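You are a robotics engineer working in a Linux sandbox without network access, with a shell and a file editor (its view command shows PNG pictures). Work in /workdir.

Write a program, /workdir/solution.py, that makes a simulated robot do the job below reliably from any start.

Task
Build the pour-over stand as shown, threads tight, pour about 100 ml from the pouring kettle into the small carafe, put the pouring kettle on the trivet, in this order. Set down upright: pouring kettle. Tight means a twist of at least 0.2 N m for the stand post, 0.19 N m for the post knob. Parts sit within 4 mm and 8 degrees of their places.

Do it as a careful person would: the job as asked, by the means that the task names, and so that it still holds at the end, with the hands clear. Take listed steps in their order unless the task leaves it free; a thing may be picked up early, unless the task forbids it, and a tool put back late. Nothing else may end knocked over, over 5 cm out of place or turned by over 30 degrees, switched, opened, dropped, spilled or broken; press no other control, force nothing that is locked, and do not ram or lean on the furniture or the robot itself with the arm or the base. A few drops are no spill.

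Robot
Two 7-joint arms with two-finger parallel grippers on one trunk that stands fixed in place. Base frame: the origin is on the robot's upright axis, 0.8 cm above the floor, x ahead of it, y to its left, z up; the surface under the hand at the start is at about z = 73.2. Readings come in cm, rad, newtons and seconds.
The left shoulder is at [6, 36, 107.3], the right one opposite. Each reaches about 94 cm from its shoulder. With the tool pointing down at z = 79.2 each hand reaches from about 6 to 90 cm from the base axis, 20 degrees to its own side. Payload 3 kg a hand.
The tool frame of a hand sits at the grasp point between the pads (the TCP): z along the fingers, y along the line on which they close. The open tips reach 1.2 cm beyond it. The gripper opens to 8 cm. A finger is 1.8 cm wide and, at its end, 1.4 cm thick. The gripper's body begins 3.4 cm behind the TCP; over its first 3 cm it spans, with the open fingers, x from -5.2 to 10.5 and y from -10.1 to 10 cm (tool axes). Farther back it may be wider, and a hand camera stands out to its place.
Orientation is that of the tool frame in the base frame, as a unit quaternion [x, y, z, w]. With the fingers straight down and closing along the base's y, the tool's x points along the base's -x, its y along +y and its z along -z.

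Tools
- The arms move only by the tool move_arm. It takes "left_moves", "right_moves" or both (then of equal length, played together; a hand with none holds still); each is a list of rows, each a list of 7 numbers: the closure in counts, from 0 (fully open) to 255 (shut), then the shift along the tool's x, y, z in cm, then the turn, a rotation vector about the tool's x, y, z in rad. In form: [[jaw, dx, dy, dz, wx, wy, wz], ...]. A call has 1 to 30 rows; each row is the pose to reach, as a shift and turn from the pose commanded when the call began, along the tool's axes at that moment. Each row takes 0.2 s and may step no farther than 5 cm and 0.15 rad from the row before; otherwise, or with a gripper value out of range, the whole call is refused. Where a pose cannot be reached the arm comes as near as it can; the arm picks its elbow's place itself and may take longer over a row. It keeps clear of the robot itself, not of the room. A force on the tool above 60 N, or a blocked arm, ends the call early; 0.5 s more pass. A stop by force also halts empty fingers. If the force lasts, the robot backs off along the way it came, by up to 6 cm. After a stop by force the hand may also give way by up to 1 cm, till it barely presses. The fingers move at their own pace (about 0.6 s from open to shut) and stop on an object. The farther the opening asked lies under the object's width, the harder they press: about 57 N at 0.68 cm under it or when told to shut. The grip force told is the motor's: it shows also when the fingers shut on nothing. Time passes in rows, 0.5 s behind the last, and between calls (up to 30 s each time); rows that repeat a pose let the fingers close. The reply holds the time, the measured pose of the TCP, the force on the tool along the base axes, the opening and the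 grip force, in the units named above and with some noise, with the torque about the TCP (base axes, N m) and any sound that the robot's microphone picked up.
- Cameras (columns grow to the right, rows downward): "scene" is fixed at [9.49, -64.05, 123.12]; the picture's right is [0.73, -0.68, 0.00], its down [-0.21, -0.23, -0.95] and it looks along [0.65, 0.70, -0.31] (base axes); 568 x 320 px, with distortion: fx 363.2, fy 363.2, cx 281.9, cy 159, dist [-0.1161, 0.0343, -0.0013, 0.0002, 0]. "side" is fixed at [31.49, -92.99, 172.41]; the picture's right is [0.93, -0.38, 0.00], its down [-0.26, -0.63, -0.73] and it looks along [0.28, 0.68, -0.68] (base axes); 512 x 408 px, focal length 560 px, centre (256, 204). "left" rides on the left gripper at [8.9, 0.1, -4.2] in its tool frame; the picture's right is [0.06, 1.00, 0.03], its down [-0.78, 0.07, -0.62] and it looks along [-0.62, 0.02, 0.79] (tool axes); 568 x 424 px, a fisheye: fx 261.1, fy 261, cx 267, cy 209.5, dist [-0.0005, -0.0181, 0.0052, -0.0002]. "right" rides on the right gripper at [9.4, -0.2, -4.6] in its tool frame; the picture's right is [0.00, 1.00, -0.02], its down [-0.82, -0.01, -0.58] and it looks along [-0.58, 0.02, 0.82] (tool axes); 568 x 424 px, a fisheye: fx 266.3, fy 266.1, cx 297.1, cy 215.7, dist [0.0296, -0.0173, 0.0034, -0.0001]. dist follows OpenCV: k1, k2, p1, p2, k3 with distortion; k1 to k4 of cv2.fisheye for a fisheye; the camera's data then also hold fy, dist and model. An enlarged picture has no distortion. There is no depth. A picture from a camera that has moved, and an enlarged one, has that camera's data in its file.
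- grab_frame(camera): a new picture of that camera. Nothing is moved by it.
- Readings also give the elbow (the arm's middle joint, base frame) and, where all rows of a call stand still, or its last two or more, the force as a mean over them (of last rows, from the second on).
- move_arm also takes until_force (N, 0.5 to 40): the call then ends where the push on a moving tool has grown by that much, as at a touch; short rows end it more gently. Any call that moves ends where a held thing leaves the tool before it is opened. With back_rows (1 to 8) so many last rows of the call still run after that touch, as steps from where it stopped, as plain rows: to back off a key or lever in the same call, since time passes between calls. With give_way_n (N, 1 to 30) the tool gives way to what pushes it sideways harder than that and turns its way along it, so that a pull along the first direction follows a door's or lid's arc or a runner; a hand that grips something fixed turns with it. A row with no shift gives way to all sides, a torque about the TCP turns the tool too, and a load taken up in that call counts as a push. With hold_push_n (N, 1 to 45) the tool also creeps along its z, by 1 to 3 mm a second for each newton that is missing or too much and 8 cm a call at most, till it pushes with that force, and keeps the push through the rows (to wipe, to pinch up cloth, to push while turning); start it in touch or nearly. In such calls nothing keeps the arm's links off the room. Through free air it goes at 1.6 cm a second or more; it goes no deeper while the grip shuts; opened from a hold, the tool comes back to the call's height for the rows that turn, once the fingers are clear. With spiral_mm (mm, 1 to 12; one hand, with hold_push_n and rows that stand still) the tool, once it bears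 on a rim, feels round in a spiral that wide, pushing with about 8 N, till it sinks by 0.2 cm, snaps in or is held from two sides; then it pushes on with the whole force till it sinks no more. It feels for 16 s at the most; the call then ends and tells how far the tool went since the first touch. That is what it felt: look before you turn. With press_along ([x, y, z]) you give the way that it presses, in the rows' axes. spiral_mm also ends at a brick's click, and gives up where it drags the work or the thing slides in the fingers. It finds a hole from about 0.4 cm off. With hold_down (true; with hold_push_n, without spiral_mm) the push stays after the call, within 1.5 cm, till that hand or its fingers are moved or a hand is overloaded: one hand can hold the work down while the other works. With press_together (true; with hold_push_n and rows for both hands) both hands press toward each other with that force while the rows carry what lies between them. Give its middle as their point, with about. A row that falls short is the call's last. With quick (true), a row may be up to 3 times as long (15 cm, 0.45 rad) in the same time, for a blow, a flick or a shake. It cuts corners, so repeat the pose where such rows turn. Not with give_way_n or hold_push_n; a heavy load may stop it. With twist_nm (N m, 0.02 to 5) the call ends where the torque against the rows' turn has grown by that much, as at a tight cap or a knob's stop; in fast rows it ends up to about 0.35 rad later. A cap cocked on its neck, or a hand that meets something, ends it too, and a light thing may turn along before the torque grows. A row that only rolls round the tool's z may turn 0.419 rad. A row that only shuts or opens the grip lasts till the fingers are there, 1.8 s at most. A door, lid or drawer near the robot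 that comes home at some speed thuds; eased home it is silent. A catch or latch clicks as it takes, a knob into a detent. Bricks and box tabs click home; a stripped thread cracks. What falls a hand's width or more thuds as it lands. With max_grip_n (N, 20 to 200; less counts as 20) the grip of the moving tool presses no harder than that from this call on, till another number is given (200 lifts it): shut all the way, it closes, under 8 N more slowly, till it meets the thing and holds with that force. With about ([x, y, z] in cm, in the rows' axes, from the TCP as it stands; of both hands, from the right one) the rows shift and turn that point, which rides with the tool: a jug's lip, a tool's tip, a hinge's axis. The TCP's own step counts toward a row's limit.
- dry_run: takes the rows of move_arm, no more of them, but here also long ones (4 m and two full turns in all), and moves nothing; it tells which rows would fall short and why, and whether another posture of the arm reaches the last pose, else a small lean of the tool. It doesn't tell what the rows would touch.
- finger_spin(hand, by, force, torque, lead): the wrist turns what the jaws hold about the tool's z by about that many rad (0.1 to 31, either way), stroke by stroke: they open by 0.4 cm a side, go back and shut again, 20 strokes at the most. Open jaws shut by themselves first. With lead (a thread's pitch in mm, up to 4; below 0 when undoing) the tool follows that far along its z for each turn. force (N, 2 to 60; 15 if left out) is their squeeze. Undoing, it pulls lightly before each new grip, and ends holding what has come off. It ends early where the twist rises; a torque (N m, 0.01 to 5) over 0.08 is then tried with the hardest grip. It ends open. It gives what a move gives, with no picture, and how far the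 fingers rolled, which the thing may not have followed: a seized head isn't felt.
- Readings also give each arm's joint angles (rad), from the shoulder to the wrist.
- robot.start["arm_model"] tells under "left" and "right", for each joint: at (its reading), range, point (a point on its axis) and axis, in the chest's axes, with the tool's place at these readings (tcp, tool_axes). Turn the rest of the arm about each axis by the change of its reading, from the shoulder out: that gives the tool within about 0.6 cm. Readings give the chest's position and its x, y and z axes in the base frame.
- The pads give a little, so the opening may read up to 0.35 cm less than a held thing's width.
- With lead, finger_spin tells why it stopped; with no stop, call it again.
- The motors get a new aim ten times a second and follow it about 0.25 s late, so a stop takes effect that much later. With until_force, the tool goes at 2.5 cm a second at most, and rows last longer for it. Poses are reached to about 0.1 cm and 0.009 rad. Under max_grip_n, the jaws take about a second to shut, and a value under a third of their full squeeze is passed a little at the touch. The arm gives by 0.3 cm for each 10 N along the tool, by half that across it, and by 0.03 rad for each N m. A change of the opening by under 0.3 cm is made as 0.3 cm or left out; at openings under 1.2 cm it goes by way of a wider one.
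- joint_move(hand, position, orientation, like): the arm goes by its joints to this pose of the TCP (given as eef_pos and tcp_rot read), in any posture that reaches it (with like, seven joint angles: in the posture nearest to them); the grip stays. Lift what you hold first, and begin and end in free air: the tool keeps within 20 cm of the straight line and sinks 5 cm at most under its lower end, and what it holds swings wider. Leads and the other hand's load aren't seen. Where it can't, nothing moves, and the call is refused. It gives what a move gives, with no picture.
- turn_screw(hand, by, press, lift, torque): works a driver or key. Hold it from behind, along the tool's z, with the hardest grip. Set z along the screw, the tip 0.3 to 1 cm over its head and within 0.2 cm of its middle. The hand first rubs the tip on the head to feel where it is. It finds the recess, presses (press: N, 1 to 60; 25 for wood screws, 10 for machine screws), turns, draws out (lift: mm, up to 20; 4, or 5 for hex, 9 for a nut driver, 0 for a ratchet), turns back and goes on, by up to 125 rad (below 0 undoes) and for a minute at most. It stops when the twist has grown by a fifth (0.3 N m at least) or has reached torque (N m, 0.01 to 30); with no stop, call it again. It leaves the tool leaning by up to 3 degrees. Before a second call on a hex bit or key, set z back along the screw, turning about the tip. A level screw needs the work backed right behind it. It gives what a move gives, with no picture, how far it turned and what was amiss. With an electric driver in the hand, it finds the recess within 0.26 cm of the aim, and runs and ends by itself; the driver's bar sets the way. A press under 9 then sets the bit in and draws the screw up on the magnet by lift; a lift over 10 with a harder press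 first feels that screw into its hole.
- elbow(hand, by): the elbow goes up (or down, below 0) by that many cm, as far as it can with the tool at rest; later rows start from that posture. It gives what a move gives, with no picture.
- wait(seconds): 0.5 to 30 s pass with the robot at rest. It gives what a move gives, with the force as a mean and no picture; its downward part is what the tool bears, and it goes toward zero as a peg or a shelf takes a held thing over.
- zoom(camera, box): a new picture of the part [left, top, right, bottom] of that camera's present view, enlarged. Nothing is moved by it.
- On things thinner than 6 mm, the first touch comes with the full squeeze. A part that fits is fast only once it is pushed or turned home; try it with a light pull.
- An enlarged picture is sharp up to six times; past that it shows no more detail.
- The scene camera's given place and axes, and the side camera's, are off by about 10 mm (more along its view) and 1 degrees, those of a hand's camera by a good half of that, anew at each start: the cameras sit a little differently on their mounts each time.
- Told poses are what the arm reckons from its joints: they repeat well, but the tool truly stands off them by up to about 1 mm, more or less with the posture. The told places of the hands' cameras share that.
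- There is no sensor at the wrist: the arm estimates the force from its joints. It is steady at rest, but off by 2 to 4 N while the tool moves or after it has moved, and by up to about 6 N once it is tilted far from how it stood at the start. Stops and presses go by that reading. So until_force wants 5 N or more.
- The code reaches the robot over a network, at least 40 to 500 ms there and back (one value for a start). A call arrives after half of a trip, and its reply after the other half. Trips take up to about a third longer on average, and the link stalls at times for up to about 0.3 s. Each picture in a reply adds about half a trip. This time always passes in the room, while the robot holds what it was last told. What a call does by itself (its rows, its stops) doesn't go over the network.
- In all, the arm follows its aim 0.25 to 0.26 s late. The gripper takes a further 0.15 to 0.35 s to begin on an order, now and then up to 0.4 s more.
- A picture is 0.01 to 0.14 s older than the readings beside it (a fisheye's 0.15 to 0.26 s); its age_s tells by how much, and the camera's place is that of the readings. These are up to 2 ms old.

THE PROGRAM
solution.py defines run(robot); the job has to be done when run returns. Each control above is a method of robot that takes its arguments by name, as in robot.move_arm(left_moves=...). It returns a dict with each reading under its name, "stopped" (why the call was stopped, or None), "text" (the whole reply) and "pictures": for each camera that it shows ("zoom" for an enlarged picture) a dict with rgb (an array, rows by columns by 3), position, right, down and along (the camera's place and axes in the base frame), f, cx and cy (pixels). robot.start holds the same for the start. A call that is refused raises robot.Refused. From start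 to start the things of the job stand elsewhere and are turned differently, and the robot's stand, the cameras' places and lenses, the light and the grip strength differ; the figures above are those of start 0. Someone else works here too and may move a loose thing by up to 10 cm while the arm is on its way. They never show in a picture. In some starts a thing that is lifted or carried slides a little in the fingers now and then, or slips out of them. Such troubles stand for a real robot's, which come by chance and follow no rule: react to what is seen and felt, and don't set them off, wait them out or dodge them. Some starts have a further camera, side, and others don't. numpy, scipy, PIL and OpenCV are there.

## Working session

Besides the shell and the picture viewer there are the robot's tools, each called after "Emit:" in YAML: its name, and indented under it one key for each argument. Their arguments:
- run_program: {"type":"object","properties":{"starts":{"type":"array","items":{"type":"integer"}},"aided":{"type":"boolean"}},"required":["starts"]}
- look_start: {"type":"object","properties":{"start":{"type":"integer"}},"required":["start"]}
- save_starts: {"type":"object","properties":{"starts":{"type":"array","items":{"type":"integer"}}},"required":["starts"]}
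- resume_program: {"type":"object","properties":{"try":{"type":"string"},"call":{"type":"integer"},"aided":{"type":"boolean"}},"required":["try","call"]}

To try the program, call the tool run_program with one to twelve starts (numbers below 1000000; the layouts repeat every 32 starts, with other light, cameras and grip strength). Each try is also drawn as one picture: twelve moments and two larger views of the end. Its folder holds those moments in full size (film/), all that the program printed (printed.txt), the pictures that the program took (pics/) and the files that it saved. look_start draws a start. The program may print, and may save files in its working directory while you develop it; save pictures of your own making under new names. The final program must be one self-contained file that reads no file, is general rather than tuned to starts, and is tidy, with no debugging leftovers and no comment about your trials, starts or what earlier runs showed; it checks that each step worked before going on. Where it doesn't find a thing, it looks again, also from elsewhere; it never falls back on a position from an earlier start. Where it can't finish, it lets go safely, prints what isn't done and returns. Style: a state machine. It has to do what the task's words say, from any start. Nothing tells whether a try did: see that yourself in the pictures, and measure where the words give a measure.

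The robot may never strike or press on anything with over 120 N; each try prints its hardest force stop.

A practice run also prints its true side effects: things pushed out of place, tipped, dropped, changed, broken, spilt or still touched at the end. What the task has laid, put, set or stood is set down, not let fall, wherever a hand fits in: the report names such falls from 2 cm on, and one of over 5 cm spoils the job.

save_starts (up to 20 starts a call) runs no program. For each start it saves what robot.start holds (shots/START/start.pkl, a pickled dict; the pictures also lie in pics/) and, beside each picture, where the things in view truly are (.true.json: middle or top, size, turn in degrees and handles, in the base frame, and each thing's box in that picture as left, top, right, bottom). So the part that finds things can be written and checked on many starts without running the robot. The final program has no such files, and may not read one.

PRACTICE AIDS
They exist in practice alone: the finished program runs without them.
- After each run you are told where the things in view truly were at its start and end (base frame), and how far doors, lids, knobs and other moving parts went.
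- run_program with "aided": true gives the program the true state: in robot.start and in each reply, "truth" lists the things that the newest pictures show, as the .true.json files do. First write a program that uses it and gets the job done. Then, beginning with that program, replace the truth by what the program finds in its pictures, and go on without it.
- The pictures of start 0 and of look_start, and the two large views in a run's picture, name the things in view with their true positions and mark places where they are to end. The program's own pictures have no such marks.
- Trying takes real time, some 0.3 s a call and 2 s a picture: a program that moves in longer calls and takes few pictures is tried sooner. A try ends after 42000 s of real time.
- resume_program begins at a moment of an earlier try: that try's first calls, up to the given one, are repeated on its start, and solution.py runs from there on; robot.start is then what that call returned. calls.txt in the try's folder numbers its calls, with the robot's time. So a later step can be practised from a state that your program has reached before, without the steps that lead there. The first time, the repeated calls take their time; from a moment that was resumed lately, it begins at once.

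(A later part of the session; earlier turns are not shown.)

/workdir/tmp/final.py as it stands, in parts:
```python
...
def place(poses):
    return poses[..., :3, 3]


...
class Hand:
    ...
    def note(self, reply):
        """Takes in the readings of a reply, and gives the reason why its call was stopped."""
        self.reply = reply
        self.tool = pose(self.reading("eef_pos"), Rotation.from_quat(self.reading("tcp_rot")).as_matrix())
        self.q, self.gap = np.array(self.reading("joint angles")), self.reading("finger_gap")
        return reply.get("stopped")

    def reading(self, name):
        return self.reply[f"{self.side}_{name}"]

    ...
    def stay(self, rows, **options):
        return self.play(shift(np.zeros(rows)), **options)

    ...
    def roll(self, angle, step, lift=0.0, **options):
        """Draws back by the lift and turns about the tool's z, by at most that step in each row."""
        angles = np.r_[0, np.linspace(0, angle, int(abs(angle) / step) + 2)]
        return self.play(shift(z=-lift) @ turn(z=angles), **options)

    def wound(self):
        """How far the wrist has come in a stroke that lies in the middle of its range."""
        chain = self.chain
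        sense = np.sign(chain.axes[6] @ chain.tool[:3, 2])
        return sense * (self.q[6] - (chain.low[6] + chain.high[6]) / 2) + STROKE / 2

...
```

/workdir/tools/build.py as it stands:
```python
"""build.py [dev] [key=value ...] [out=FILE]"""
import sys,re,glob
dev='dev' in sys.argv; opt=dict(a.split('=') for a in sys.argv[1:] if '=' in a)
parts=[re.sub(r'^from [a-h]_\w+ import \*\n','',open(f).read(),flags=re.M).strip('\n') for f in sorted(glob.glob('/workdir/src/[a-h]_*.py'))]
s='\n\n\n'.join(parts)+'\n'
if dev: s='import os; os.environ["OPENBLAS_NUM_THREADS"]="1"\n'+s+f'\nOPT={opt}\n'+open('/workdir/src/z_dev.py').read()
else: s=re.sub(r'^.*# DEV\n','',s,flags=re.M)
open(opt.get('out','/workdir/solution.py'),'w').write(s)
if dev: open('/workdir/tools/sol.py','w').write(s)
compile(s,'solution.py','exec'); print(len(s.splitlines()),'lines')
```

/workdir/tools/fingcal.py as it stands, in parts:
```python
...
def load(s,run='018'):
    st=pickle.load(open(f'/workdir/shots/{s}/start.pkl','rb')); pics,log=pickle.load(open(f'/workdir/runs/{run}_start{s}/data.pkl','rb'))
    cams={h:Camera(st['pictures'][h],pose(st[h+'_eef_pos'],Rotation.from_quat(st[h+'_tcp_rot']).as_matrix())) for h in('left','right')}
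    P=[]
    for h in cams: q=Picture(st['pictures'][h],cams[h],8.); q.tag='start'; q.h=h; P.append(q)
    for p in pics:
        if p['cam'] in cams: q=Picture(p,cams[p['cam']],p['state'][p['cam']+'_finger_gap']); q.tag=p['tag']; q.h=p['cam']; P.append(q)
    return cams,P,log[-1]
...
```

Emit:
run_program:
  starts: [400,401,402,403,404,405,406,407,408,409]

```text
start 400: the program ran to its end; ended at 1397 s after 695 calls; force stops 0; side effects: none; picture: runs/088_start400/film.png
truly, at the start (base frame, cm): cork pad middle [64.0, 6.6, 74.8], turned -4.0 degrees; small carafe middle [79.6, 19.6, 80.3], turned -158.0 degrees; brass arm middle [65.7, -5.2, 75.1], turned -90.0 degrees; cone dripper middle [83.8, 8.3, 77.7], turned -100.0 degrees; stand post middle [68.9, 15.5, 75.5], turned -88.0 degrees; post knob middle [62.9, 24.8, 75.1], turned 74.0 degrees; pouring kettle middle [75.0, -37.2, 79.2], turned -16.0 degrees; trivet top [64.3, -19.3, 74.9], turned 165.0 degrees
truly, at the end (base frame, cm): cork pad middle [77.8, -11.8, 76.2], turned -51.0 degrees; small carafe middle [77.8, -12.0, 82.8], turned 113.0 degrees; brass arm middle [76.9, -8.0, 91.6], turned -76.0 degrees; cone dripper middle [77.9, -11.7, 93.0], turned -132.0 degrees; stand post middle [75.6, -2.8, 84.9], turned -104.0 degrees; post knob middle [75.6, -2.8, 93.6], turned 135.0 degrees; pouring kettle middle [65.0, -19.5, 80.0], turned 165.0 degrees; trivet top [64.3, -19.3, 74.9], turned 165.0 degrees
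truly, parts that move: sample box inner wall turns from 90 (shut) to 0 (open) degrees: -0 at the start, -0 to -0 on the way, -0 at the end; sample box wall top turns from 90 (shut) to 0 (open) degrees: -0 at the start, -0 to -0 on the way, -0 at the end; sample box front wall turns from 90 (shut) to 0 (open) degrees: -0 at the start, -0 to -0 on the way, 0 at the end; sample box left front ear turns from 90 (shut) to 0 (open) degrees: -0 at the start, -0 to -0 on the way, -0 at the end; sample box right front ear turns from 90 (shut) to 0 (open) degrees: -0 at the start, -0 to -0 on the way, -0 at the end; sink unit cupboard door turns from 0 (shut) to 94 (open) degrees: 0 at the start, 0 to 0 on the way, 0 at the end; sample box left side turns from 90 (shut) to 0 (open) degrees: -0 at the start, -0 to -0 on the way, 0 at the end; sample box right side turns from 90 (shut) to 0 (open) degrees: -0 at the start, -0 to -0 on the way, -0 at the end
Trouble in CARRY: the right hand did not arrive: stopped in row 9 (right hand): the held thing left the tool; the commanded pose is now the measured one
All done; the carafe holds about 98 ml.

start 401: the program ran to its end; ended at 986 s after 551 calls; force stops 0; side effects: none; picture: runs/088_start401/film.png
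truly, at the start (base frame, cm): cork pad middle [56.6, 36.3, 74.1], turned 106.0 degrees; small carafe middle [61.7, 50.4, 79.5], turned 149.0 degrees; brass arm middle [56.0, 20.5, 74.4], turned -67.0 degrees; cone dripper middle [78.6, 47.6, 76.9], turned -116.0 degrees; stand post middle [50.6, 46.5, 74.5], turned -113.0 degrees; post knob middle [50.7, 41.5, 74.3], turned 124.0 degrees; pouring kettle middle [73.4, -5.9, 78.5], turned -3.0 degrees; trivet top [68.9, 4.9, 74.1], turned -154.0 degrees; trivet middle [68.9, 4.9, 73.8], turned -64.0 degrees
truly, at the end (base frame, cm): cork pad middle [73.3, 19.7, 75.5], turned 44.0 degrees; small carafe middle [73.1, 19.7, 82.0], turned 102.0 degrees; brass arm middle [72.2, 23.5, 90.9], turned -77.0 degrees; cone dripper middle [73.0, 19.7, 92.2], turned -148.0 degrees; stand post middle [71.0, 28.7, 84.1], turned -80.0 degrees; post knob middle [71.0, 28.7, 92.8], turned 94.0 degrees; pouring kettle middle [69.6, 5.0, 79.3], turned -164.0 degrees; trivet top [68.9, 4.9, 74.1], turned -154.0 degrees
truly, parts that move: sample box inner wall turns from 90 (shut) to 0 (open) degrees: -0 at the start, -0 to -0 on the way, -0 at the end; sample box wall top turns from 90 (shut) to 0 (open) degrees: -0 at the start, -0 to -0 on the way, -0 at the end; sample box front wall turns from 90 (shut) to 0 (open) degrees: -0 at the start, -0 to -0 on the way, -0 at the end; sample box left front ear turns from 90 (shut) to 0 (open) degrees: -0 at the start, -0 to -0 on the way, -0 at the end; sample box right front ear turns from 90 (shut) to 0 (open) degrees: -0 at the start, -0 to -0 on the way, -0 at the end
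All done; the carafe holds about 100 ml.

start 402: the program ran to its end; ended at 1007 s after 549 calls; force stops 0; side effects: none; picture: runs/088_start402/film.png
truly, at the start (base frame, cm): cork pad middle [64.7, 28.2, 75.4], turned 82.0 degrees; small carafe middle [59.9, 36.4, 80.9], turned 116.0 degrees; brass arm middle [59.1, 13.1, 75.7], turned -81.0 degrees; cone dripper middle [80.6, 38.2, 78.3], turned -51.0 degrees; stand post middle [79.1, 27.6, 76.1], turned -164.0 degrees; post knob middle [54.9, 22.4, 75.7], turned -111.0 degrees; pouring kettle middle [71.0, -21.5, 79.8], turned 1.0 degrees; trivet top [61.8, -8.1, 75.4], turned 173.0 degrees
truly, at the end (base frame, cm): cork pad middle [74.1, 7.4, 76.8], turned -3.0 degrees; small carafe middle [74.1, 7.3, 83.4], turned 72.0 degrees; brass arm middle [72.9, 11.1, 92.2], turned -75.0 degrees; cone dripper middle [73.9, 7.4, 93.6], turned -80.0 degrees; stand post middle [71.5, 16.3, 85.5], turned -118.0 degrees; post knob middle [71.5, 16.3, 94.2], turned -104.0 degrees; pouring kettle middle [61.3, -8.3, 80.6], turned 1.0 degrees; trivet top [61.8, -8.1, 75.4], turned 173.0 degrees
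truly, parts that move: sample box inner wall turns from 90 (shut) to 0 (open) degrees: -0 at the start, -0 to -0 on the way, -0 at the end; sample box wall top turns from 90 (shut) to 0 (open) degrees: -0 at the start, -0 to -0 on the way, -0 at the end; sample box front wall turns from 90 (shut) to 0 (open) degrees: -0 at the start, -0 to -0 on the way, -0 at the end; sample box left front ear turns from 90 (shut) to 0 (open) degrees: -0 at the start, -0 to -0 on the way, -0 at the end; sample box right front ear turns from 90 (shut) to 0 (open) degrees: -0 at the start, -0 to -0 on the way, -0 at the end; sample box right side turns from 90 (shut) to 0 (open) degrees: -0 at the start, -0 to -0 on the way, -0 at the end; sample box left side turns from 90 (shut) to 0 (open) degrees: -0 at the start, -0 to -0 on the way, -0 at the end
Trouble in PICK: the knob is not where it was
All done; the carafe holds about 97 ml.

start 403: the program ran to its end; ended at 987 s after 583 calls; force stops 0; side effects: none; picture: runs/088_start403/film.png
truly, at the start (base frame, cm): cork pad middle [64.6, 44.2, 74.8], turned -119.0 degrees; small carafe middle [72.4, 52.3, 80.3], turned 42.0 degrees; brass arm middle [67.2, 23.8, 75.1], turned -87.0 degrees; cone dripper middle [82.7, 51.8, 77.7], turned 87.0 degrees; stand post middle [76.9, 39.9, 75.5], turned 24.0 degrees; post knob middle [77.4, 46.1, 75.1], turned -127.0 degrees; pouring kettle middle [83.5, -5.3, 79.2], turned 178.0 degrees; trivet top [72.1, 9.1, 74.9], turned -157.0 degrees
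truly, at the end (base frame, cm): cork pad middle [80.3, 22.2, 76.2], turned -125.0 degrees; small carafe middle [80.3, 22.2, 82.8], turned 21.0 degrees; brass arm middle [80.7, 26.1, 91.6], turned -96.0 degrees; cone dripper middle [80.3, 22.3, 93.0], turned -8.0 degrees; stand post middle [81.2, 31.4, 84.9], turned -140.0 degrees; post knob middle [81.2, 31.4, 93.6], turned 132.0 degrees; pouring kettle middle [72.6, 8.9, 80.0], turned -180.0 degrees; trivet top [72.1, 9.1, 74.9], turned -157.0 degrees
truly, parts that move: sample box inner wall turns from 90 (shut) to 0 (open) degrees: -0 at the start, -0 to -0 on the way, -0 at the end; sample box wall top turns from 90 (shut) to 0 (open) degrees: -0 at the start, -0 to -0 on the way, -0 at the end; sample box right front ear turns from 90 (shut) to 0 (open) degrees: -0 at the start, -0 to -0 on the way, -0 at the end; sample box front wall turns from 90 (shut) to 0 (open) degrees: -0 at the start, -0 to -0 on the way, -0 at the end; sample box left front ear turns from 90 (shut) to 0 (open) degrees: -0 at the start, -0 to -0 on the way, -0 at the end; sample box right side turns from 90 (shut) to 0 (open) degrees: -0 at the start, -0 to -0 on the way, -0 at the end; sample box right back ear turns from 90 (shut) to 0 (open) degrees: 0 at the start, 0 to 0 on the way, 0 at the end; sample box back wall turns from 90 (shut) to 0 (open) degrees: -0 at the start, -0 to -0 on the way, -0 at the end
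Trouble in PICK: the brass arm is not where it was
All done; the carafe holds about 100 ml.

start 404: the program ran to its end; ended at 1116 s after 576 calls; force stops 0; side effects: none; picture: runs/088_start404/film.png
truly, at the start (base frame, cm): cork pad middle [90.1, -14.4, 74.0], turned 64.0 degrees; small carafe middle [71.5, 7.6, 79.5], turned -120.0 degrees; brass arm middle [75.4, -40.9, 74.3], turned -25.0 degrees; cone dripper middle [83.3, 2.6, 76.9], turned -122.0 degrees; stand post middle [71.9, -6.0, 74.7], turned -179.0 degrees; post knob middle [58.4, -20.0, 74.2], turned -94.0 degrees; pouring kettle middle [63.3, -47.5, 78.4], turned 164.0 degrees; trivet top [58.8, -32.8, 74.0], turned 168.0 degrees
truly, at the end (base frame, cm): cork pad middle [76.8, -23.2, 75.4], turned 33.0 degrees; small carafe middle [76.8, -23.1, 81.9], turned -148.0 degrees; brass arm middle [74.9, -19.8, 90.8], turned -55.0 degrees; cone dripper middle [77.1, -22.9, 92.2], turned 121.0 degrees; stand post middle [71.8, -15.3, 84.1], turned 123.0 degrees; post knob middle [71.8, -15.4, 92.8], turned -138.0 degrees; pouring kettle middle [59.4, -33.1, 79.2], turned 164.0 degrees; trivet top [58.8, -32.8, 74.0], turned 168.0 degrees
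truly, parts that move: sample box inner wall turns from 90 (shut) to 0 (open) degrees: -0 at the start, -0 to -0 on the way, -0 at the end; sample box wall top turns from 90 (shut) to 0 (open) degrees: -0 at the start, -0 to -0 on the way, -0 at the end; sample box front wall turns from 90 (shut) to 0 (open) degrees: -0 at the start, -0 to -0 on the way, -0 at the end; sample box left front ear turns from 90 (shut) to 0 (open) degrees: -0 at the start, -0 to -0 on the way, -0 at the end; sample box right front ear turns from 90 (shut) to 0 (open) degrees: -0 at the start, -0 to -0 on the way, -0 at the end; sample box left side turns from 90 (shut) to 0 (open) degrees: -0 at the start, -0 to -0 on the way, -0 at the end; sample box right side turns from 90 (shut) to 0 (open) degrees: -0 at the start, -0 to -0 on the way, -0 at the end
Trouble in PICK: the cork pad has been moved
Trouble in LIFT: the right hand did not arrive: stopped in row 7 (right hand): the held thing left the tool; the commanded pose is now the measured one
All done; the carafe holds about 100 ml.

start 405: the program ran to its end; ended at 966 s after 597 calls; force stops 0; side effects: none; picture: runs/088_start405/film.png
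truly, at the start (base frame, cm): cork pad middle [66.6, 6.3, 74.4], turned 98.0 degrees; small carafe middle [91.3, 9.6, 79.8], turned 147.0 degrees; brass arm middle [63.8, -9.7, 74.7], turned -112.0 degrees; cone dripper middle [72.5, 18.3, 77.3], turned 47.0 degrees; stand post middle [61.3, 19.4, 74.8], turned 148.0 degrees; post knob middle [77.4, 2.8, 74.6], turned 130.0 degrees; pouring kettle middle [65.2, -42.8, 78.8], turned -32.0 degrees; trivet top [62.0, -26.8, 74.4], turned 161.0 degrees; trivet middle [62.0, -26.8, 74.1], turned -109.0 degrees
truly, at the end (base frame, cm): cork pad middle [76.1, -13.9, 75.8], turned 102.0 degrees; small carafe middle [76.2, -13.9, 82.3], turned 148.0 degrees; brass arm middle [76.0, -9.9, 91.2], turned -91.0 degrees; cone dripper middle [75.9, -13.8, 92.6], turned 31.0 degrees; stand post middle [76.1, -4.6, 84.4], turned -62.0 degrees; post knob middle [76.1, -4.6, 93.1], turned 0.0 degrees; pouring kettle middle [61.4, -26.5, 79.6], turned -30.0 degrees; trivet top [62.0, -26.8, 74.4], turned 161.0 degrees
truly, parts that move: sample box inner wall turns from 90 (shut) to 0 (open) degrees: -0 at the start, -0 to -0 on the way, -0 at the end; sample box wall top turns from 90 (shut) to 0 (open) degrees: -0 at the start, -0 to -0 on the way, -0 at the end; sample box left front ear turns from 90 (shut) to 0 (open) degrees: -0 at the start, -0 to -0 on the way, -0 at the end; sample box front wall turns from 90 (shut) to 0 (open) degrees: -0 at the start, -0 to -0 on the way, -0 at the end; sample box right front ear turns from 90 (shut) to 0 (open) degrees: -0 at the start, -0 to -0 on the way, -0 at the end; sample box right side turns from 90 (shut) to 0 (open) degrees: -0 at the start, -0 to -0 on the way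, -0 at the end; sample box left side turns from 90 (shut) to 0 (open) degrees: -0 at the start, -0 to -0 on the way, -0 at the end
Trouble in SEAT: the post did not come to rest in its place
All done; the carafe holds about 97 ml.

start 406: the simulator could not run this start; take another

start 407: the program ran to its end; ended at 954 s after 548 calls; force stops 0; side effects: none; picture: runs/088_start407/film.png
truly, at the start (base frame, cm): cork pad middle [86.9, 25.9, 74.2], turned -104.0 degrees; small carafe middle [64.1, 36.7, 79.7], turned -10.0 degrees; brass arm middle [60.8, 8.8, 74.5], turned -61.0 degrees; cone dripper middle [66.6, 22.4, 77.1], turned 17.0 degrees; stand post middle [56.1, 35.1, 74.6], turned -145.0 degrees; post knob middle [56.2, 24.2, 74.5], turned -26.0 degrees; pouring kettle middle [70.2, -25.3, 78.7], turned 87.0 degrees; trivet top [64.8, -7.8, 74.3], turned -174.0 degrees
truly, at the end (base frame, cm): cork pad middle [75.3, 6.1, 75.6], turned -127.0 degrees; small carafe middle [75.4, 6.0, 82.2], turned -48.0 degrees; brass arm middle [73.8, 9.6, 91.0], turned -68.0 degrees; cone dripper middle [75.3, 6.1, 92.4], turned 55.0 degrees; stand post middle [71.7, 14.6, 84.3], turned -145.0 degrees; post knob middle [71.7, 14.6, 93.0], turned -47.0 degrees; pouring kettle middle [65.2, -8.3, 79.5], turned 135.0 degrees; trivet top [64.8, -7.8, 74.3], turned -174.0 degrees
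truly, parts that move: sample box inner wall turns from 90 (shut) to 0 (open) degrees: -0 at the start, -0 to -0 on the way, -0 at the end; sample box wall top turns from 90 (shut) to 0 (open) degrees: -0 at the start, -0 to -0 on the way, -0 at the end; sample box front wall turns from 90 (shut) to 0 (open) degrees: -0 at the start, -0 to -0 on the way, -0 at the end; sample box left front ear turns from 90 (shut) to 0 (open) degrees: -0 at the start, -0 to -0 on the way, -0 at the end; sample box right front ear turns from 90 (shut) to 0 (open) degrees: -0 at the start, -0 to -0 on the way, -0 at the end; sample box right side turns from 90 (shut) to 0 (open) degrees: -0 at the start, -0 to -0 on the way, -0 at the end
All done; the carafe holds about 97 ml.

start 408: the program ran to its end; ended at 1240 s after 673 calls; force stops 0; side effects: none; picture: runs/088_start408/film.png
truly, at the start (base frame, cm): cork pad middle [57.6, 7.9, 75.4], turned -149.0 degrees; small carafe middle [59.0, 27.1, 80.9], turned -121.0 degrees; brass arm middle [61.6, -6.4, 75.7], turned -67.0 degrees; cone dripper middle [69.0, 24.4, 78.3], turned -1.0 degrees; stand post middle [82.1, 6.7, 76.1], turned -50.0 degrees; post knob middle [60.0, 18.8, 75.7], turned 133.0 degrees; pouring kettle middle [87.2, -24.9, 79.8], turned 129.0 degrees; trivet top [68.3, -20.0, 75.5], turned 176.0 degrees; trivet middle [68.3, -20.0, 75.1], turned -94.0 degrees
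truly, at the end (base frame, cm): cork pad middle [76.2, -0.9, 76.8], turned -152.0 degrees; small carafe middle [76.1, -0.8, 83.4], turned -138.0 degrees; brass arm middle [72.8, 0.9, 92.1], turned -36.0 degrees; cone dripper middle [76.1, -1.3, 93.3], turned -32.0 degrees; stand post middle [68.4, 4.1, 85.5], turned -86.0 degrees; post knob middle [68.4, 4.1, 94.2], turned -59.0 degrees; pouring kettle middle [68.2, -20.7, 80.6], turned 90.0 degrees; trivet top [68.3, -20.0, 75.5], turned 176.0 degrees
truly, parts that move: sample box inner wall turns from 90 (shut) to 0 (open) degrees: -0 at the start, -0 to -0 on the way, -0 at the end; sample box wall top turns from 90 (shut) to 0 (open) degrees: -0 at the start, -0 to -0 on the way, -0 at the end; sample box front wall turns from 90 (shut) to 0 (open) degrees: -0 at the start, -0 to -0 on the way, -0 at the end; sample box left front ear turns from 90 (shut) to 0 (open) degrees: -0 at the start, -0 to -0 on the way, -0 at the end; sample box right front ear turns from 90 (shut) to 0 (open) degrees: -0 at the start, -0 to -0 on the way, -0 at the end; sample box right side turns from 90 (shut) to 0 (open) degrees: -0 at the start, -0 to -0 on the way, -0 at the end
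Trouble in PICK: the post has been moved
Trouble in PICK: the knob is not where it was
Trouble in SCREW: the base is not where it was
Trouble in POUR: no free way was found for the left arm
Trouble in POUR: no free way was found for the left arm
All done; the carafe holds about 98 ml.

start 409: the program ran to its end; ended at 1029 s after 620 calls; force stops 0; side effects: none; picture: runs/088_start409/film.png
truly, at the start (base frame, cm): cork pad middle [67.6, 4.1, 74.0], turned -100.0 degrees; small carafe middle [92.9, 13.2, 79.5], turned 81.0 degrees; brass arm middle [64.8, -8.4, 74.3], turned -112.0 degrees; cone dripper middle [78.7, 7.3, 76.9], turned 146.0 degrees; stand post middle [64.9, 12.8, 82.3], turned -119.0 degrees; post knob middle [66.7, 21.7, 74.3], turned 159.0 degrees; pouring kettle middle [77.8, -34.7, 78.5], turned 129.0 degrees; trivet top [61.2, -25.2, 74.1], turned -175.0 degrees
truly, at the end (base frame, cm): cork pad middle [75.3, -13.5, 75.4], turned -131.0 degrees; small carafe middle [75.2, -13.5, 82.0], turned 75.0 degrees; brass arm middle [76.0, -9.6, 90.9], turned -93.0 degrees; cone dripper middle [75.8, -13.6, 92.2], turned 139.0 degrees; stand post middle [76.3, -4.2, 84.1], turned -16.0 degrees; post knob middle [76.3, -4.3, 92.8], turned 145.0 degrees; pouring kettle middle [61.6, -24.8, 79.3], turned -133.0 degrees; trivet top [61.2, -25.2, 74.1], turned -175.0 degrees
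truly, parts that move: sample box inner wall turns from 90 (shut) to 0 (open) degrees: -0 at the start, -0 to -0 on the way, -0 at the end; sample box wall top turns from 90 (shut) to 0 (open) degrees: -0 at the start, -0 to -0 on the way, -0 at the end; sample box left front ear turns from 90 (shut) to 0 (open) degrees: -0 at the start, -0 to -0 on the way, -0 at the end; sample box front wall turns from 90 (shut) to 0 (open) degrees: -0 at the start, -0 to -0 on the way, -0 at the end; sample box right front ear turns from 90 (shut) to 0 (open) degrees: -0 at the start, -0 to -0 on the way, -0 at the end; sample box right side turns from 90 (shut) to 0 (open) degrees: -0 at the start, -0 to -0 on the way, -0 at the end
All done; the carafe holds about 98 ml.
```

```bash
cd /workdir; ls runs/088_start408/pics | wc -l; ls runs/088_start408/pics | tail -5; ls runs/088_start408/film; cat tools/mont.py
```

```text
466
716_zoom.png
720_zoom.json
720_zoom.png
723_zoom.json
723_zoom.png
00_0s.png
01_37s.png
02_81s.png
03_140s.png
04_225s.png
05_312s.png
06_388s.png
07_549s.png
08_752s.png
09_986s.png
10_1105s.png
11_1240s.png
import sys, cv2, numpy as np
def mont(files, out, cols=2, scale=1.0, rot=False, labels=True):
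    ims=[cv2.imread(f) if isinstance(f,str) else f for f in files]
    if rot: ims=[i[::-1,::-1].copy() for i in ims]
    if scale!=1: ims=[cv2.resize(i,None,fx=scale,fy=scale,interpolation=cv2.INTER_CUBIC if scale>1 else cv2.INTER_AREA) for i in ims]
    h=max(i.shape[0] for i in ims); w=max(i.shape[1] for i in ims)
    rows=(len(ims)+cols-1)//cols
    M=np.zeros((rows*h,cols*w,3),np.uint8)
    for k,i in enumerate(ims):
        r,c=divmod(k,cols); M[r*h:r*h+i.shape[0],c*w:c*w+i.shape[1]]=i
        if labels and isinstance(files[k],str):
            cv2.putText(M,'/'.join(files[k].split('/')[-3:]).replace('/pics',''),(c*w+3,r*h+12),0,0.4,(0,255,255),1)
    cv2.imwrite(out,M)
if __name__=='__main__':
    import argparse
    p=argparse.ArgumentParser(); p.add_argument('out'); p.add_argument('files',nargs='+'); p.add_argument('-c',type=int,default=2); p.add_argument('-s',type=float,default=1); p.add_argument('-r',action='store_true')
    a=p.parse_args(); mont(a.files,a.out,a.c,a.s,a.r)
```

View /workdir/runs/088_start408/film.png

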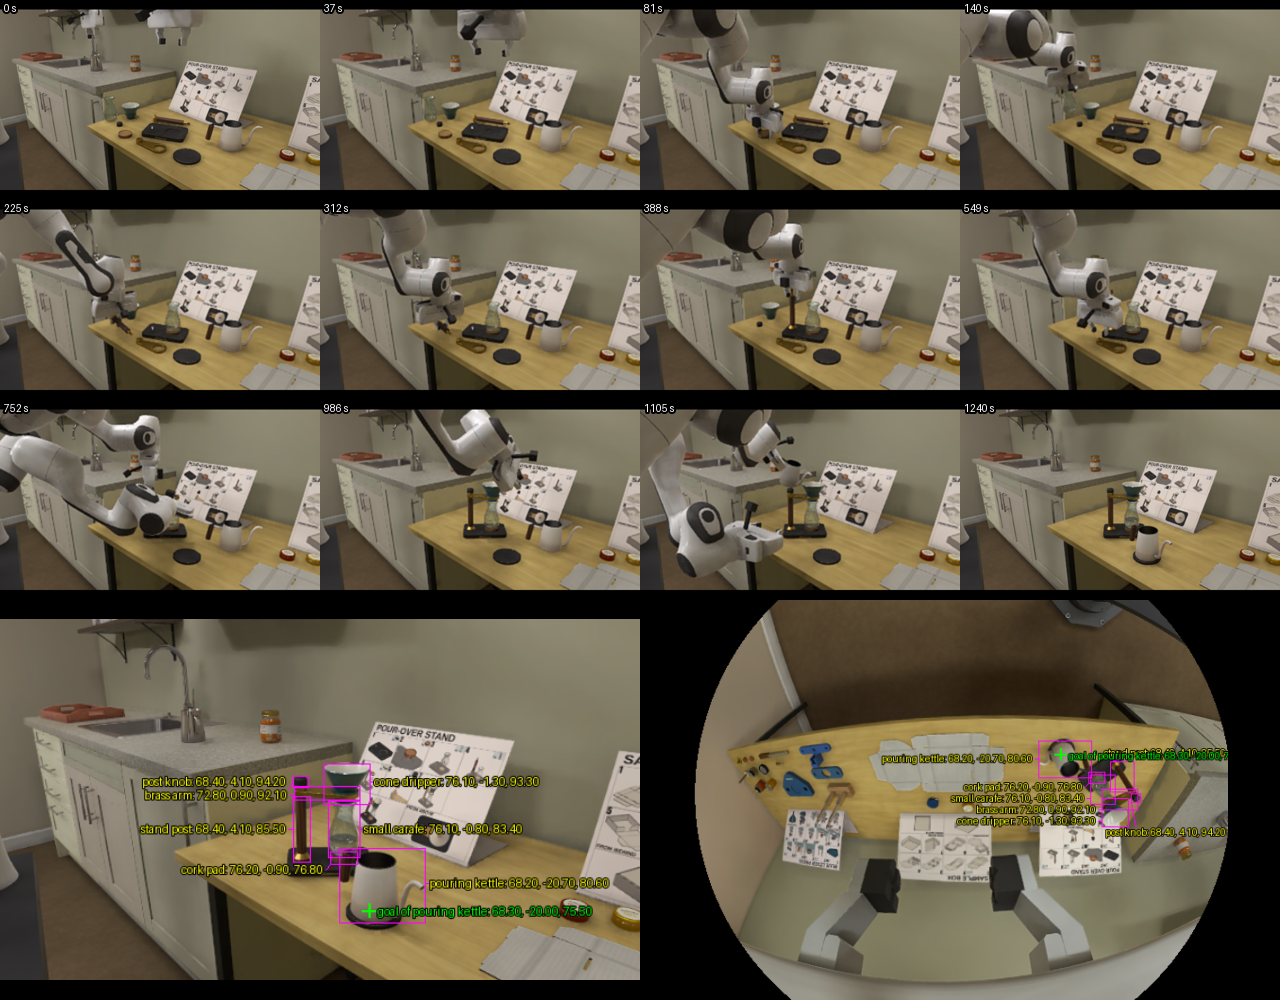

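```bash
cd /workdir && python - <<'E'
import pickle,numpy as np
L=pickle.load(open('tmp/layouts.pkl','rb'))
ends={400:(77.8,-11.8,75.6,-2.8),401:(73.3,19.7,71,28.7),402:(74.1,7.4,71.5,16.3),403:(80.3,22.2,81.2,31.4),404:(76.8,-23.2,71.8,-15.3),405:(76.1,-13.9,76.1,-4.6),407:(75.3,6.1,71.7,14.6),408:(76.2,-.9,68.4,4.1),409:(75.3,-13.5,76.3,-4.2)}
for s,(a,b,c,d) in ends.items():
    B=L[s%32]['base']; print(s,'start yaw %.1f'%np.degrees(np.arctan2(B[1,0],B[0,0])),'end %.1f'%np.degrees(np.arctan2(b-d,a-c)),B[:2,3].round(1))
E
awk '$2>640 && $2<1000' runs/088_start408/calls.txt | awk '{printf "%s %s %s; ",$1,$2,substr($4,1,4)}' | fold -w 220; ls runs/088_start408/pics | grep png | sed -n 100,175p | tr '\n' ' '; cat runs/088_start408/pics/720_zoom.json
```

```text
400 start yaw -81.2 end -76.3 [77.5 -8.6]
401 start yaw -76.1 end -75.7 [72.3 22.3]
402 start yaw -73.8 end -73.7 [72.9 10.3]
403 start yaw -94.1 end -95.6 [80.3 24.9]
404 start yaw -57.8 end -57.7 [ 74.8 -20.9]
405 start yaw -89.4 end -90.0 [ 76.  -10.9]
407 start yaw -66.5 end -67.0 [74.1  7.8]
408 start yaw -53.8 end -32.7 [72.2 -0.7]
409 start yaw -102.7 end -96.1 [76.4 -9.7]
344 640.9 join; 345 641.8 move; 346 642.0 zoom; 347 642.3 grab; 348 642.6 grab; 349 642.9 zoom; 350 646.1 move; 351 646.3 zoom; 352 647.8 move; 353 647.9 zoom; 354 649.6 move; 355 649.8 zoom; 356 652.8 move; 357 662.1 mo
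ve; 358 665.2 move; 359 665.4 zoom; 360 667.3 move; 361 670.8 move; 362 673.5 join; 363 674.4 move; 364 675.7 move; 365 679.3 join; 366 680.9 move; 367 681.0 zoom; 368 682.0 move; 369 685.4 join; 370 686.3 move; 371 686.
4 zoom; 372 691.4 move; 373 694.0 join; 374 694.8 move; 375 695.0 grab; 376 695.4 zoom; 377 698.7 move; 378 698.9 zoom; 379 702.0 move; 380 702.1 zoom; 381 705.8 move; 382 711.9 join; 383 714.0 join; 384 717.0 join; 385 
719.8 join; 386 720.9 join; 387 722.1 join; 388 723.0 move; 389 727.9 move; 390 729.2 move; 391 735.2 move; 392 735.4 zoom; 393 737.7 move; 394 740.8 move; 395 742.1 move; 396 744.8 move; 397 746.6 move; 398 752.5 move; 
399 752.6 zoom; 400 754.5 move; 401 757.6 move; 402 758.9 move; 403 760.7 move; 404 766.6 move; 405 766.8 zoom; 406 768.7 move; 407 771.8 move; 408 773.0 move; 409 774.8 move; 410 776.9 move; 411 777.1 zoom; 412 779.8 mo
ve; 413 780.0 zoom; 414 781.8 move; 415 783.5 move; 416 784.8 move; 417 786.3 move; 418 788.2 move; 419 794.9 move; 420 795.1 zoom; 421 798.6 move; 422 798.7 zoom; 423 800.5 move; 424 803.6 move; 425 804.8 move; 426 806.
1 move; 427 807.9 move; 428 813.8 move; 429 813.9 zoom; 430 815.9 move; 431 818.9 move; 432 820.2 move; 433 822.0 move; 434 827.9 move; 435 828.1 zoom; 436 830.0 move; 437 833.2 move; 438 834.4 move; 439 836.4 move; 440 
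843.1 move; 441 843.4 zoom; 442 845.3 move; 443 848.4 move; 444 849.7 move; 445 851.5 move; 446 853.1 move; 447 853.3 zoom; 448 856.4 move; 449 856.5 zoom; 450 858.5 move; 451 860.0 move; 452 861.3 move; 453 862.5 move; 
454 864.3 move; 455 870.4 move; 456 870.6 zoom; 457 872.5 move; 458 875.6 move; 459 876.9 move; 460 878.2 move; 461 879.4 move; 462 884.4 move; 463 884.6 zoom; 464 887.3 move; 465 887.5 zoom; 466 889.8 move; 467 892.1 mo
ve; 468 893.4 move; 469 894.6 move; 470 896.4 move; 471 899.6 move; 472 899.8 zoom; 473 902.7 move; 474 903.1 zoom; 475 903.4 zoom; 476 903.7 zoom; 477 905.4 move; 478 906.6 move; 479 908.3 move; 480 909.7 move; 481 913.
3 move; 482 916.6 move; 483 918.9 join; 484 919.8 move; 485 920.0 zoom; 486 926.5 join; 487 928.3 join; 488 930.9 join; 489 933.4 join; 490 934.8 join; 491 935.7 move; 492 937.0 move; 493 939.1 join; 494 940.4 join; 495 
941.2 move; 496 941.4 grab; 497 941.7 grab; 498 942.0 zoom; 499 945.3 move; 500 945.5 zoom; 501 948.8 move; 502 951.3 move; 503 953.8 move; 504 953.9 zoom; 505 956.3 join; 506 958.0 join; 507 959.0 join; 508 959.9 move; 
509 960.0 zoom; 510 960.6 grab; 511 960.8 grab; 512 961.1 zoom; 513 964.1 move; 514 964.3 zoom; 515 965.9 move; 516 966.0 zoom; 517 967.9 move; 518 968.0 zoom; 519 971.8 move; 520 972.0 zoom; 521 977.0 move; 522 978.3 mo
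ve; 523 981.5 move; 524 981.7 zoom; 525 983.6 move; 526 986.0 join; 527 987.8 join; 528 989.6 join; 529 990.5 move; 530 990.7 grab; 531 991.0 grab; 532 991.3 zoom; 533 994.7 move; 534 994.9 zoom; 535 998.2 move; 536 999.
7 move; 336_zoom.png 337_right.png 338_left.png 339_zoom.png 341_zoom.png 347_zoom.png 355_left.png 356_right.png 357_zoom.png 359_zoom.png 366_zoom.png 370_zoom.png 375_left.png 376_right.png 377_zoom.png 379_zoom.png 383_zoom.png 388_zoom.png 389_left.png 390_right.png 391_zoom.png 393_zoom.png 395_zoom.png 397_zoom.png 401_zoom.png 410_zoom.png 414_zoom.png 418_right.png 419_zoom.png 421_zoom.png 423_zoom.png 436_zoom.png 444_zoom.png 450_zoom.png 456_zoom.png 458_zoom.png 466_zoom.png 468_zoom.png 475_zoom.png 481_zoom.png 488_zoom.png 494_zoom.png 496_zoom.png 503_zoom.png 510_zoom.png 512_zoom.png 520_zoom.png 522_zoom.png 523_zoom.png 524_zoom.png 533_zoom.png 545_right.png 546_left.png 547_zoom.png 549_zoom.png 553_zoom.png 558_zoom.png 559_right.png 560_left.png 561_zoom.png 563_zoom.png 565_zoom.png 567_zoom.png 569_zoom.png 573_zoom.png 580_right.png 581_left.png 582_zoom.png 584_zoom.png 588_zoom.png 592_zoom.png 595_zoom.png 605_zoom.png 606_zoom.png 607_zoom.png 610_zoom.png {"position": [70.14, -15.03, 91.62], "right": [-0.3942, -0.9075, -0.1455], "down": [-0.8976, 0.4141, -0.1509], "along": [0.1972, 0.071, -0.9778], "f": 132.4, "cx": 283.8, "cy": 283.8, "age_s": 0.201}
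```

```bash
cd /workdir; P=runs/088_start408/pics; python tools/mont.py tmp/a.png $(for i in 397 401 410 423 436 444 450 456 458 466 468 475 481 488 494 496 503 510 512 520 522 523 524 533; do echo $P/${i}_zoom.png; done) -c 6 -s 0.5
```

```text
(no output)
```

View /workdir/tmp/a.png

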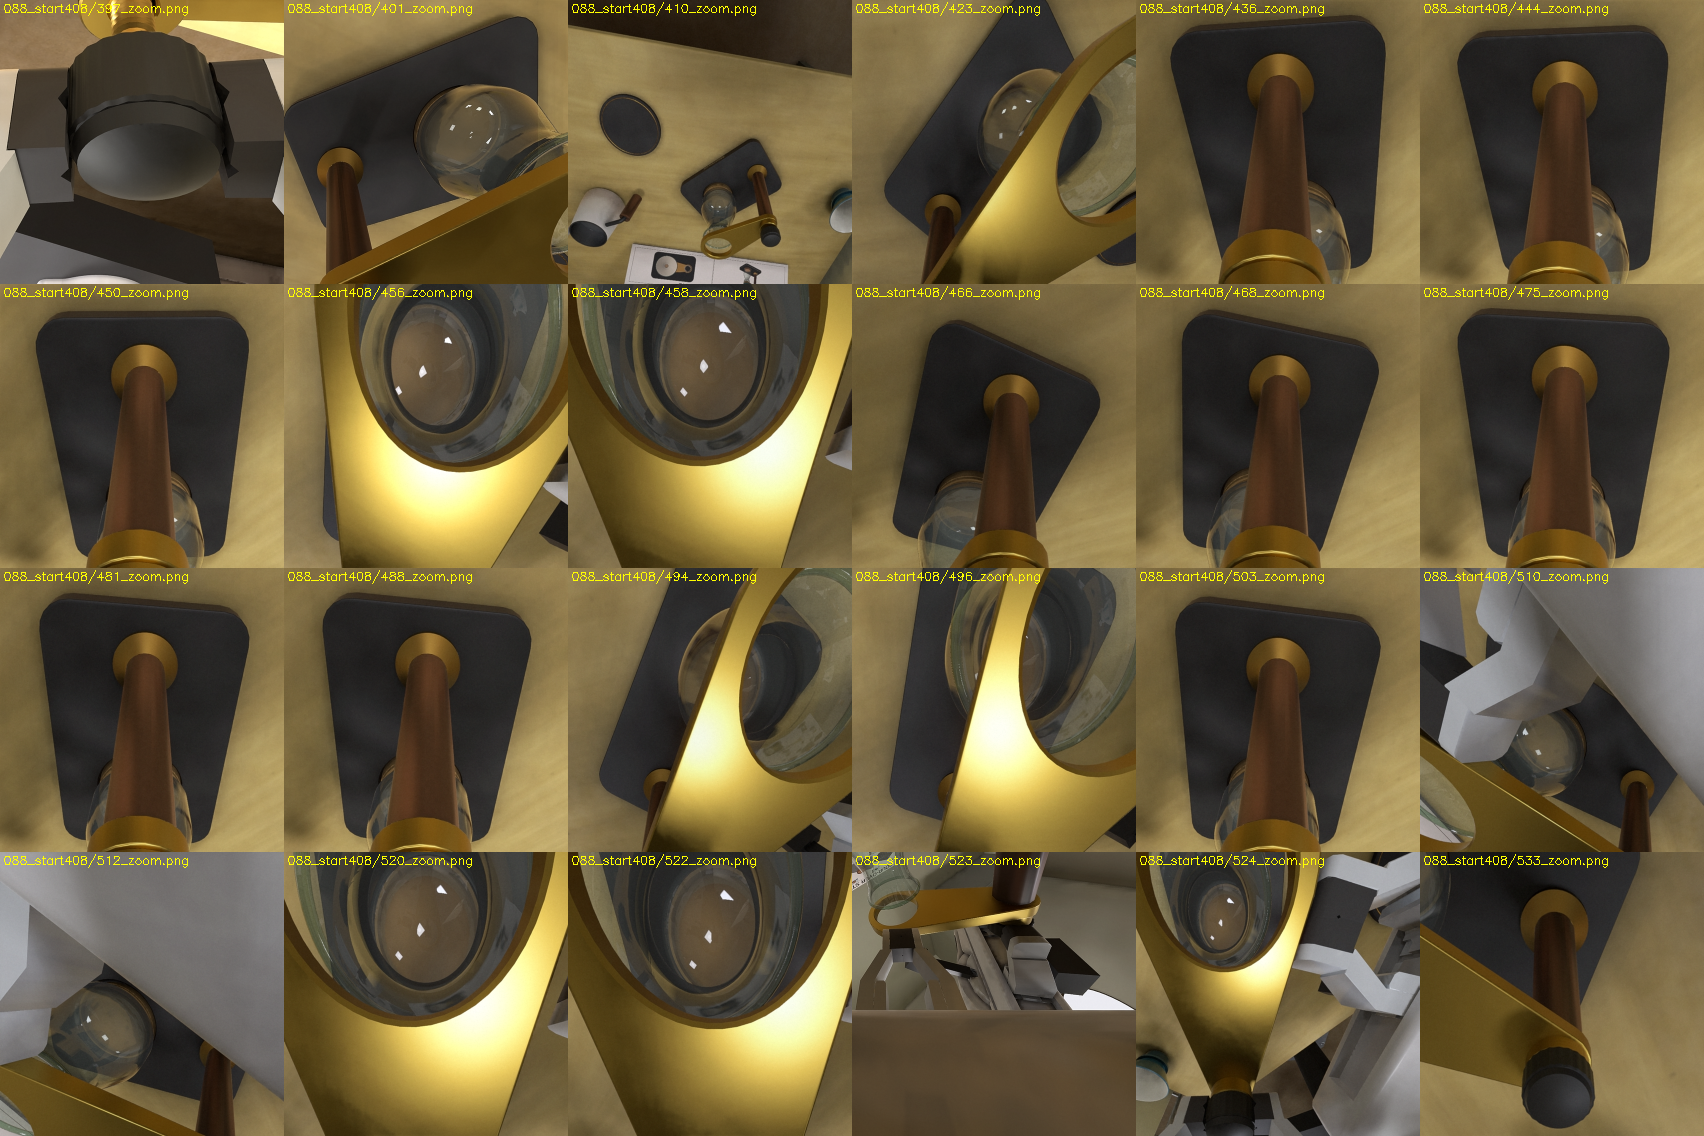

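```bash
cd /workdir; sed -n '/^class Hand/,$p' src/e_kinematics.py; grep -n "STROKE\b" src/*.py | head -4; grep -n "THREAD_LEAD" src/c_things.py src/b_shapes.py; sed -n '/^def support/,/^def /p' src/d_vision.py; sed -n '/^def sight_edges/,/^def /p' src/d_vision.py; sed -n '/^def in_sight/,/^def /p' src/d_vision.py; ls runs/074_start24
```

```text
class Hand:
    """One arm of the robot with its gripper and camera, and what it holds."""

    def __init__(self, robot, side):
        self.robot, self.side, self.chain = robot, side, Chain(robot.start, side)
        self.outward = np.sign(self.chain.points[0, 1])
        self.other = self.held = self.hold = self.way_out = None
        self.note(robot.start)
        self.camera = Camera(robot.start["pictures"][side], self.tool)
        self.jaw = 0

    def note(self, reply):
        """Takes in the readings of a reply, and gives the reason why its call was stopped."""
        self.reply = reply
        self.tool = pose(self.reading("eef_pos"), Rotation.from_quat(self.reading("tcp_rot")).as_matrix())
        self.q, self.gap = np.array(self.reading("joint angles")), self.reading("finger_gap")
        return reply.get("stopped")

    def reading(self, name):
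        return self.reply[f"{self.side}_{name}"]

    def play(self, steps, **options):
        rows = [[self.jaw, *row] for row in np.c_[place(steps), rotvec(steps)].tolist()]
        return self.note(self.robot.move_arm(**{f"{self.side}_moves": rows}, **options))

    def stay(self, rows, **options):
        return self.play(shift(np.zeros(rows)), **options)

    def grip(self, opening, force=200):
        self.jaw = round(255 * (1 - opening / 8))
        self.stay(1, max_grip_n=force)

    def follow(self, waypoints, pace, **options):
        """Goes smoothly through the poses, at that share of the top speed. Gives the reason for a stop."""
        way = np.array([self.tool, *waypoints])
        far, angle = apart(way[:-1], way[1:])
        marks = np.r_[0, np.cumsum(np.maximum(far / 5, angle / 0.15) / pace + 1e-6)]
        calls = int(marks[-1] / 17) + 1
        rows = int(marks[-1] / calls * np.pi / 2) + 1
        eased = (1 - np.cos(np.pi * np.minimum(np.arange(1, rows + 3) / rows, 1))) / 2
        start = way[0]
        for call in range(calls):
            index = np.interp((call + eased) / calls * marks[-1], marks, np.arange(len(way)))
            i = np.minimum(index.astype(int), len(way) - 2)
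            poses = blend(way[i], way[i + 1], (index - i)[:, None])
            if stopped := self.play(inverse(start) @ poses, **options):
                return stopped
            start = poses[-1]
        return None

    def glide(self, waypoints, pace, **options):
        """Follows the poses through free air, and makes sure of arriving."""
        stopped = self.follow(waypoints, pace, **options)
        far, angle = apart(self.tool, waypoints[-1])
        if stopped or far > 1.2 or angle > 0.06:
            raise Trouble(f"the {self.side} hand did not arrive: {stopped or 'out of reach'}")

    def swing(self, start, goal):
        """Goes by the joints between postures. A long or refused move is halved, and at last made by rows."""
        tool, length = self.chain.tool_at(goal), abs(goal - start)[:6].max()
        if length < 1.2:
            orientation = Rotation.from_matrix(tool[:3, :3]).as_quat()
            with suppress(self.robot.Refused):
                if stopped := self.note(self.robot.joint_move(hand=self.side, position=place(tool).tolist(),
                                                              orientation=orientation.tolist(), like=goal.tolist())):
                    raise Trouble(f"the {self.side} hand did not arrive: {stopped}")
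                return
        if length < 0.2:
            self.glide(self.chain.forward(np.linspace(start, goal, 5)[1:])[0], 0.3, until_force=12)
        else:
            self.swing(start, (start + goal) / 2)
            self.swing((start + goal) / 2, goal)

    def roll(self, angle, step, lift=0.0, **options):
        """Draws back by the lift and turns about the tool's z, by at most that step in each row."""
        angles = np.r_[0, np.linspace(0, angle, int(abs(angle) / step) + 2)]
        return self.play(shift(z=-lift) @ turn(z=angles), **options)

    def wound(self):
        """How far the wrist has come in a stroke that lies in the middle of its range."""
        chain = self.chain
        sense = np.sign(chain.axes[6] @ chain.tool[:3, 2])
        return sense * (self.q[6] - (chain.low[6] + chain.high[6]) / 2) + STROKE / 2

    def press_down(self, force, rows, **options):
        return self.stay(rows, hold_push_n=force, press_along=(-self.tool[2, :3]).tolist(), **options)

    def look(self, points=None):
        """A picture enlarged round the points, or the camera's whole view."""
        box = None if points is None else self.camera.box(self.tool, points)
        if box is None:
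            shot = self.robot.grab_frame(camera=self.side)["pictures"][self.side]
        else:
            shot = self.robot.zoom(camera=self.side, box=box)["pictures"]["zoom"]
        return Picture(shot, self.camera, self.gap, self.other.chain.bulk(self.other.q[None]))
src/e_kinematics.py:6:STRETCHED, STROKE = 0.6, 4.0
src/e_kinematics.py:201:        return sense * (self.q[6] - (chain.low[6] + chain.high[6]) / 2) + STROKE / 2
src/h_job.py:314:            most = max(to_go - 2.1, 0.22) if name == "post" and to_go > 0.3 else STROKE
src/h_job.py:316:            tight = self.stroke(np.clip(STROKE - hand.wound(), 0.1, min(most, STROKE)), torque, push, yaw)
src/c_things.py:10:THREAD_LEAD, DRIPPER_TOP = 0.15, 7.1
def support(shape, at, pictures, covers=()):
    """The shares of the shape's contours and of its tones that the pictures bear out, or None if it is out of sight."""
    met, whole, toned = 0, 0, []
    for picture in pictures:
        if edges := sight_edges(picture, shape, at, 0.2, covers):
            points, _, offset, clarity, weight = edges
            met += weight @ (ramp(clarity, 0.15, 0.65) * ramp(abs(offset) - picture.pixel(points), 0.14, 0.04))
            whole += weight.sum()
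        if edges and picture.table_colour is not None:
            points, tones = shape.patches(apply(inverse(at), picture.eye))
            points = apply(at, points)
            seen = in_sight(picture, points, covers)
            if seen.any():
                toned.extend(picture.tones(points[seen])[np.arange(seen.sum()), tones[seen]])
    return (met / whole, np.mean(toned or 1)) if whole else None


def calibrate(finger_pictures, shape=None, at=None, pictures=()):
def sight_edges(picture, shape, at, reach, covers):
    """The shape's contour points in sight, with the way across, the offset and clarity of their edges, and weights."""
    points, tangents, weight = shape.contour(apply(inverse(at), picture.eye))
    points, tangents = apply(at, points), tangents @ at[:3, :3].T
    weight = weight * norm(np.cross(unit(points - picture.eye), tangents))
    seen = in_sight(picture, points, covers)
    if seen.sum() < 8:
        return None
    return points[seen], *picture.match(points[seen], tangents[seen], reach), weight[seen]


def levers(points, across, axes):
def in_sight(picture, points, covers):
    """Which points the picture shows, clear of the other arm and of the (shape, pose) covers."""
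    (middles,), radii = picture.other_arm
    rays = (points - picture.eye)[:, None]
    nearest = np.clip(np.sum(rays * (middles - picture.eye), -1) / norm(rays) ** 2, 0, 1)
    seen = picture.shows(points) & np.all(norm(picture.eye + rays * nearest[..., None] - middles) > radii, 1)
    for shape, at in covers:
        back = inverse(at)
        seen[seen] = ~shape.hides(apply(back, points[seen] + 0.7 * unit(picture.eye - points[seen])),
                                  apply(back, picture.eye))
    return seen


def sight_edges(picture, shape, at, reach, covers):
calls.txt
film
film.png
log.txt
pics
printed.txt
rec.pkl
solution.py
```

```bash
cd /workdir && cat > tmp/exp_t.py <<'E'
def exp(job):
    [h.note(job.robot.robot.start) for h in job.hands]
    h = job.hands[0]; h.jaw = 255
    spot = place(h.tool)
    show = lambda tag: print(tag, 'wound %.2f' % h.wound(), place(h.tool), h.reading('force'), h.reading('torque'), h.gap, 'R', job.hands[1].reading('force'), place(job.hands[1].tool))
    h.stay(1); show('at'); print(h.q)
    for k in range(3):
        s = h.roll(1.0, 0.16, hold_push_n=16, twist_nm=0.32); show(str(s)[:60])
E
python tools/build.py dev resume=074_start24 exp=exp_t.py
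```

```text
2319 lines
```

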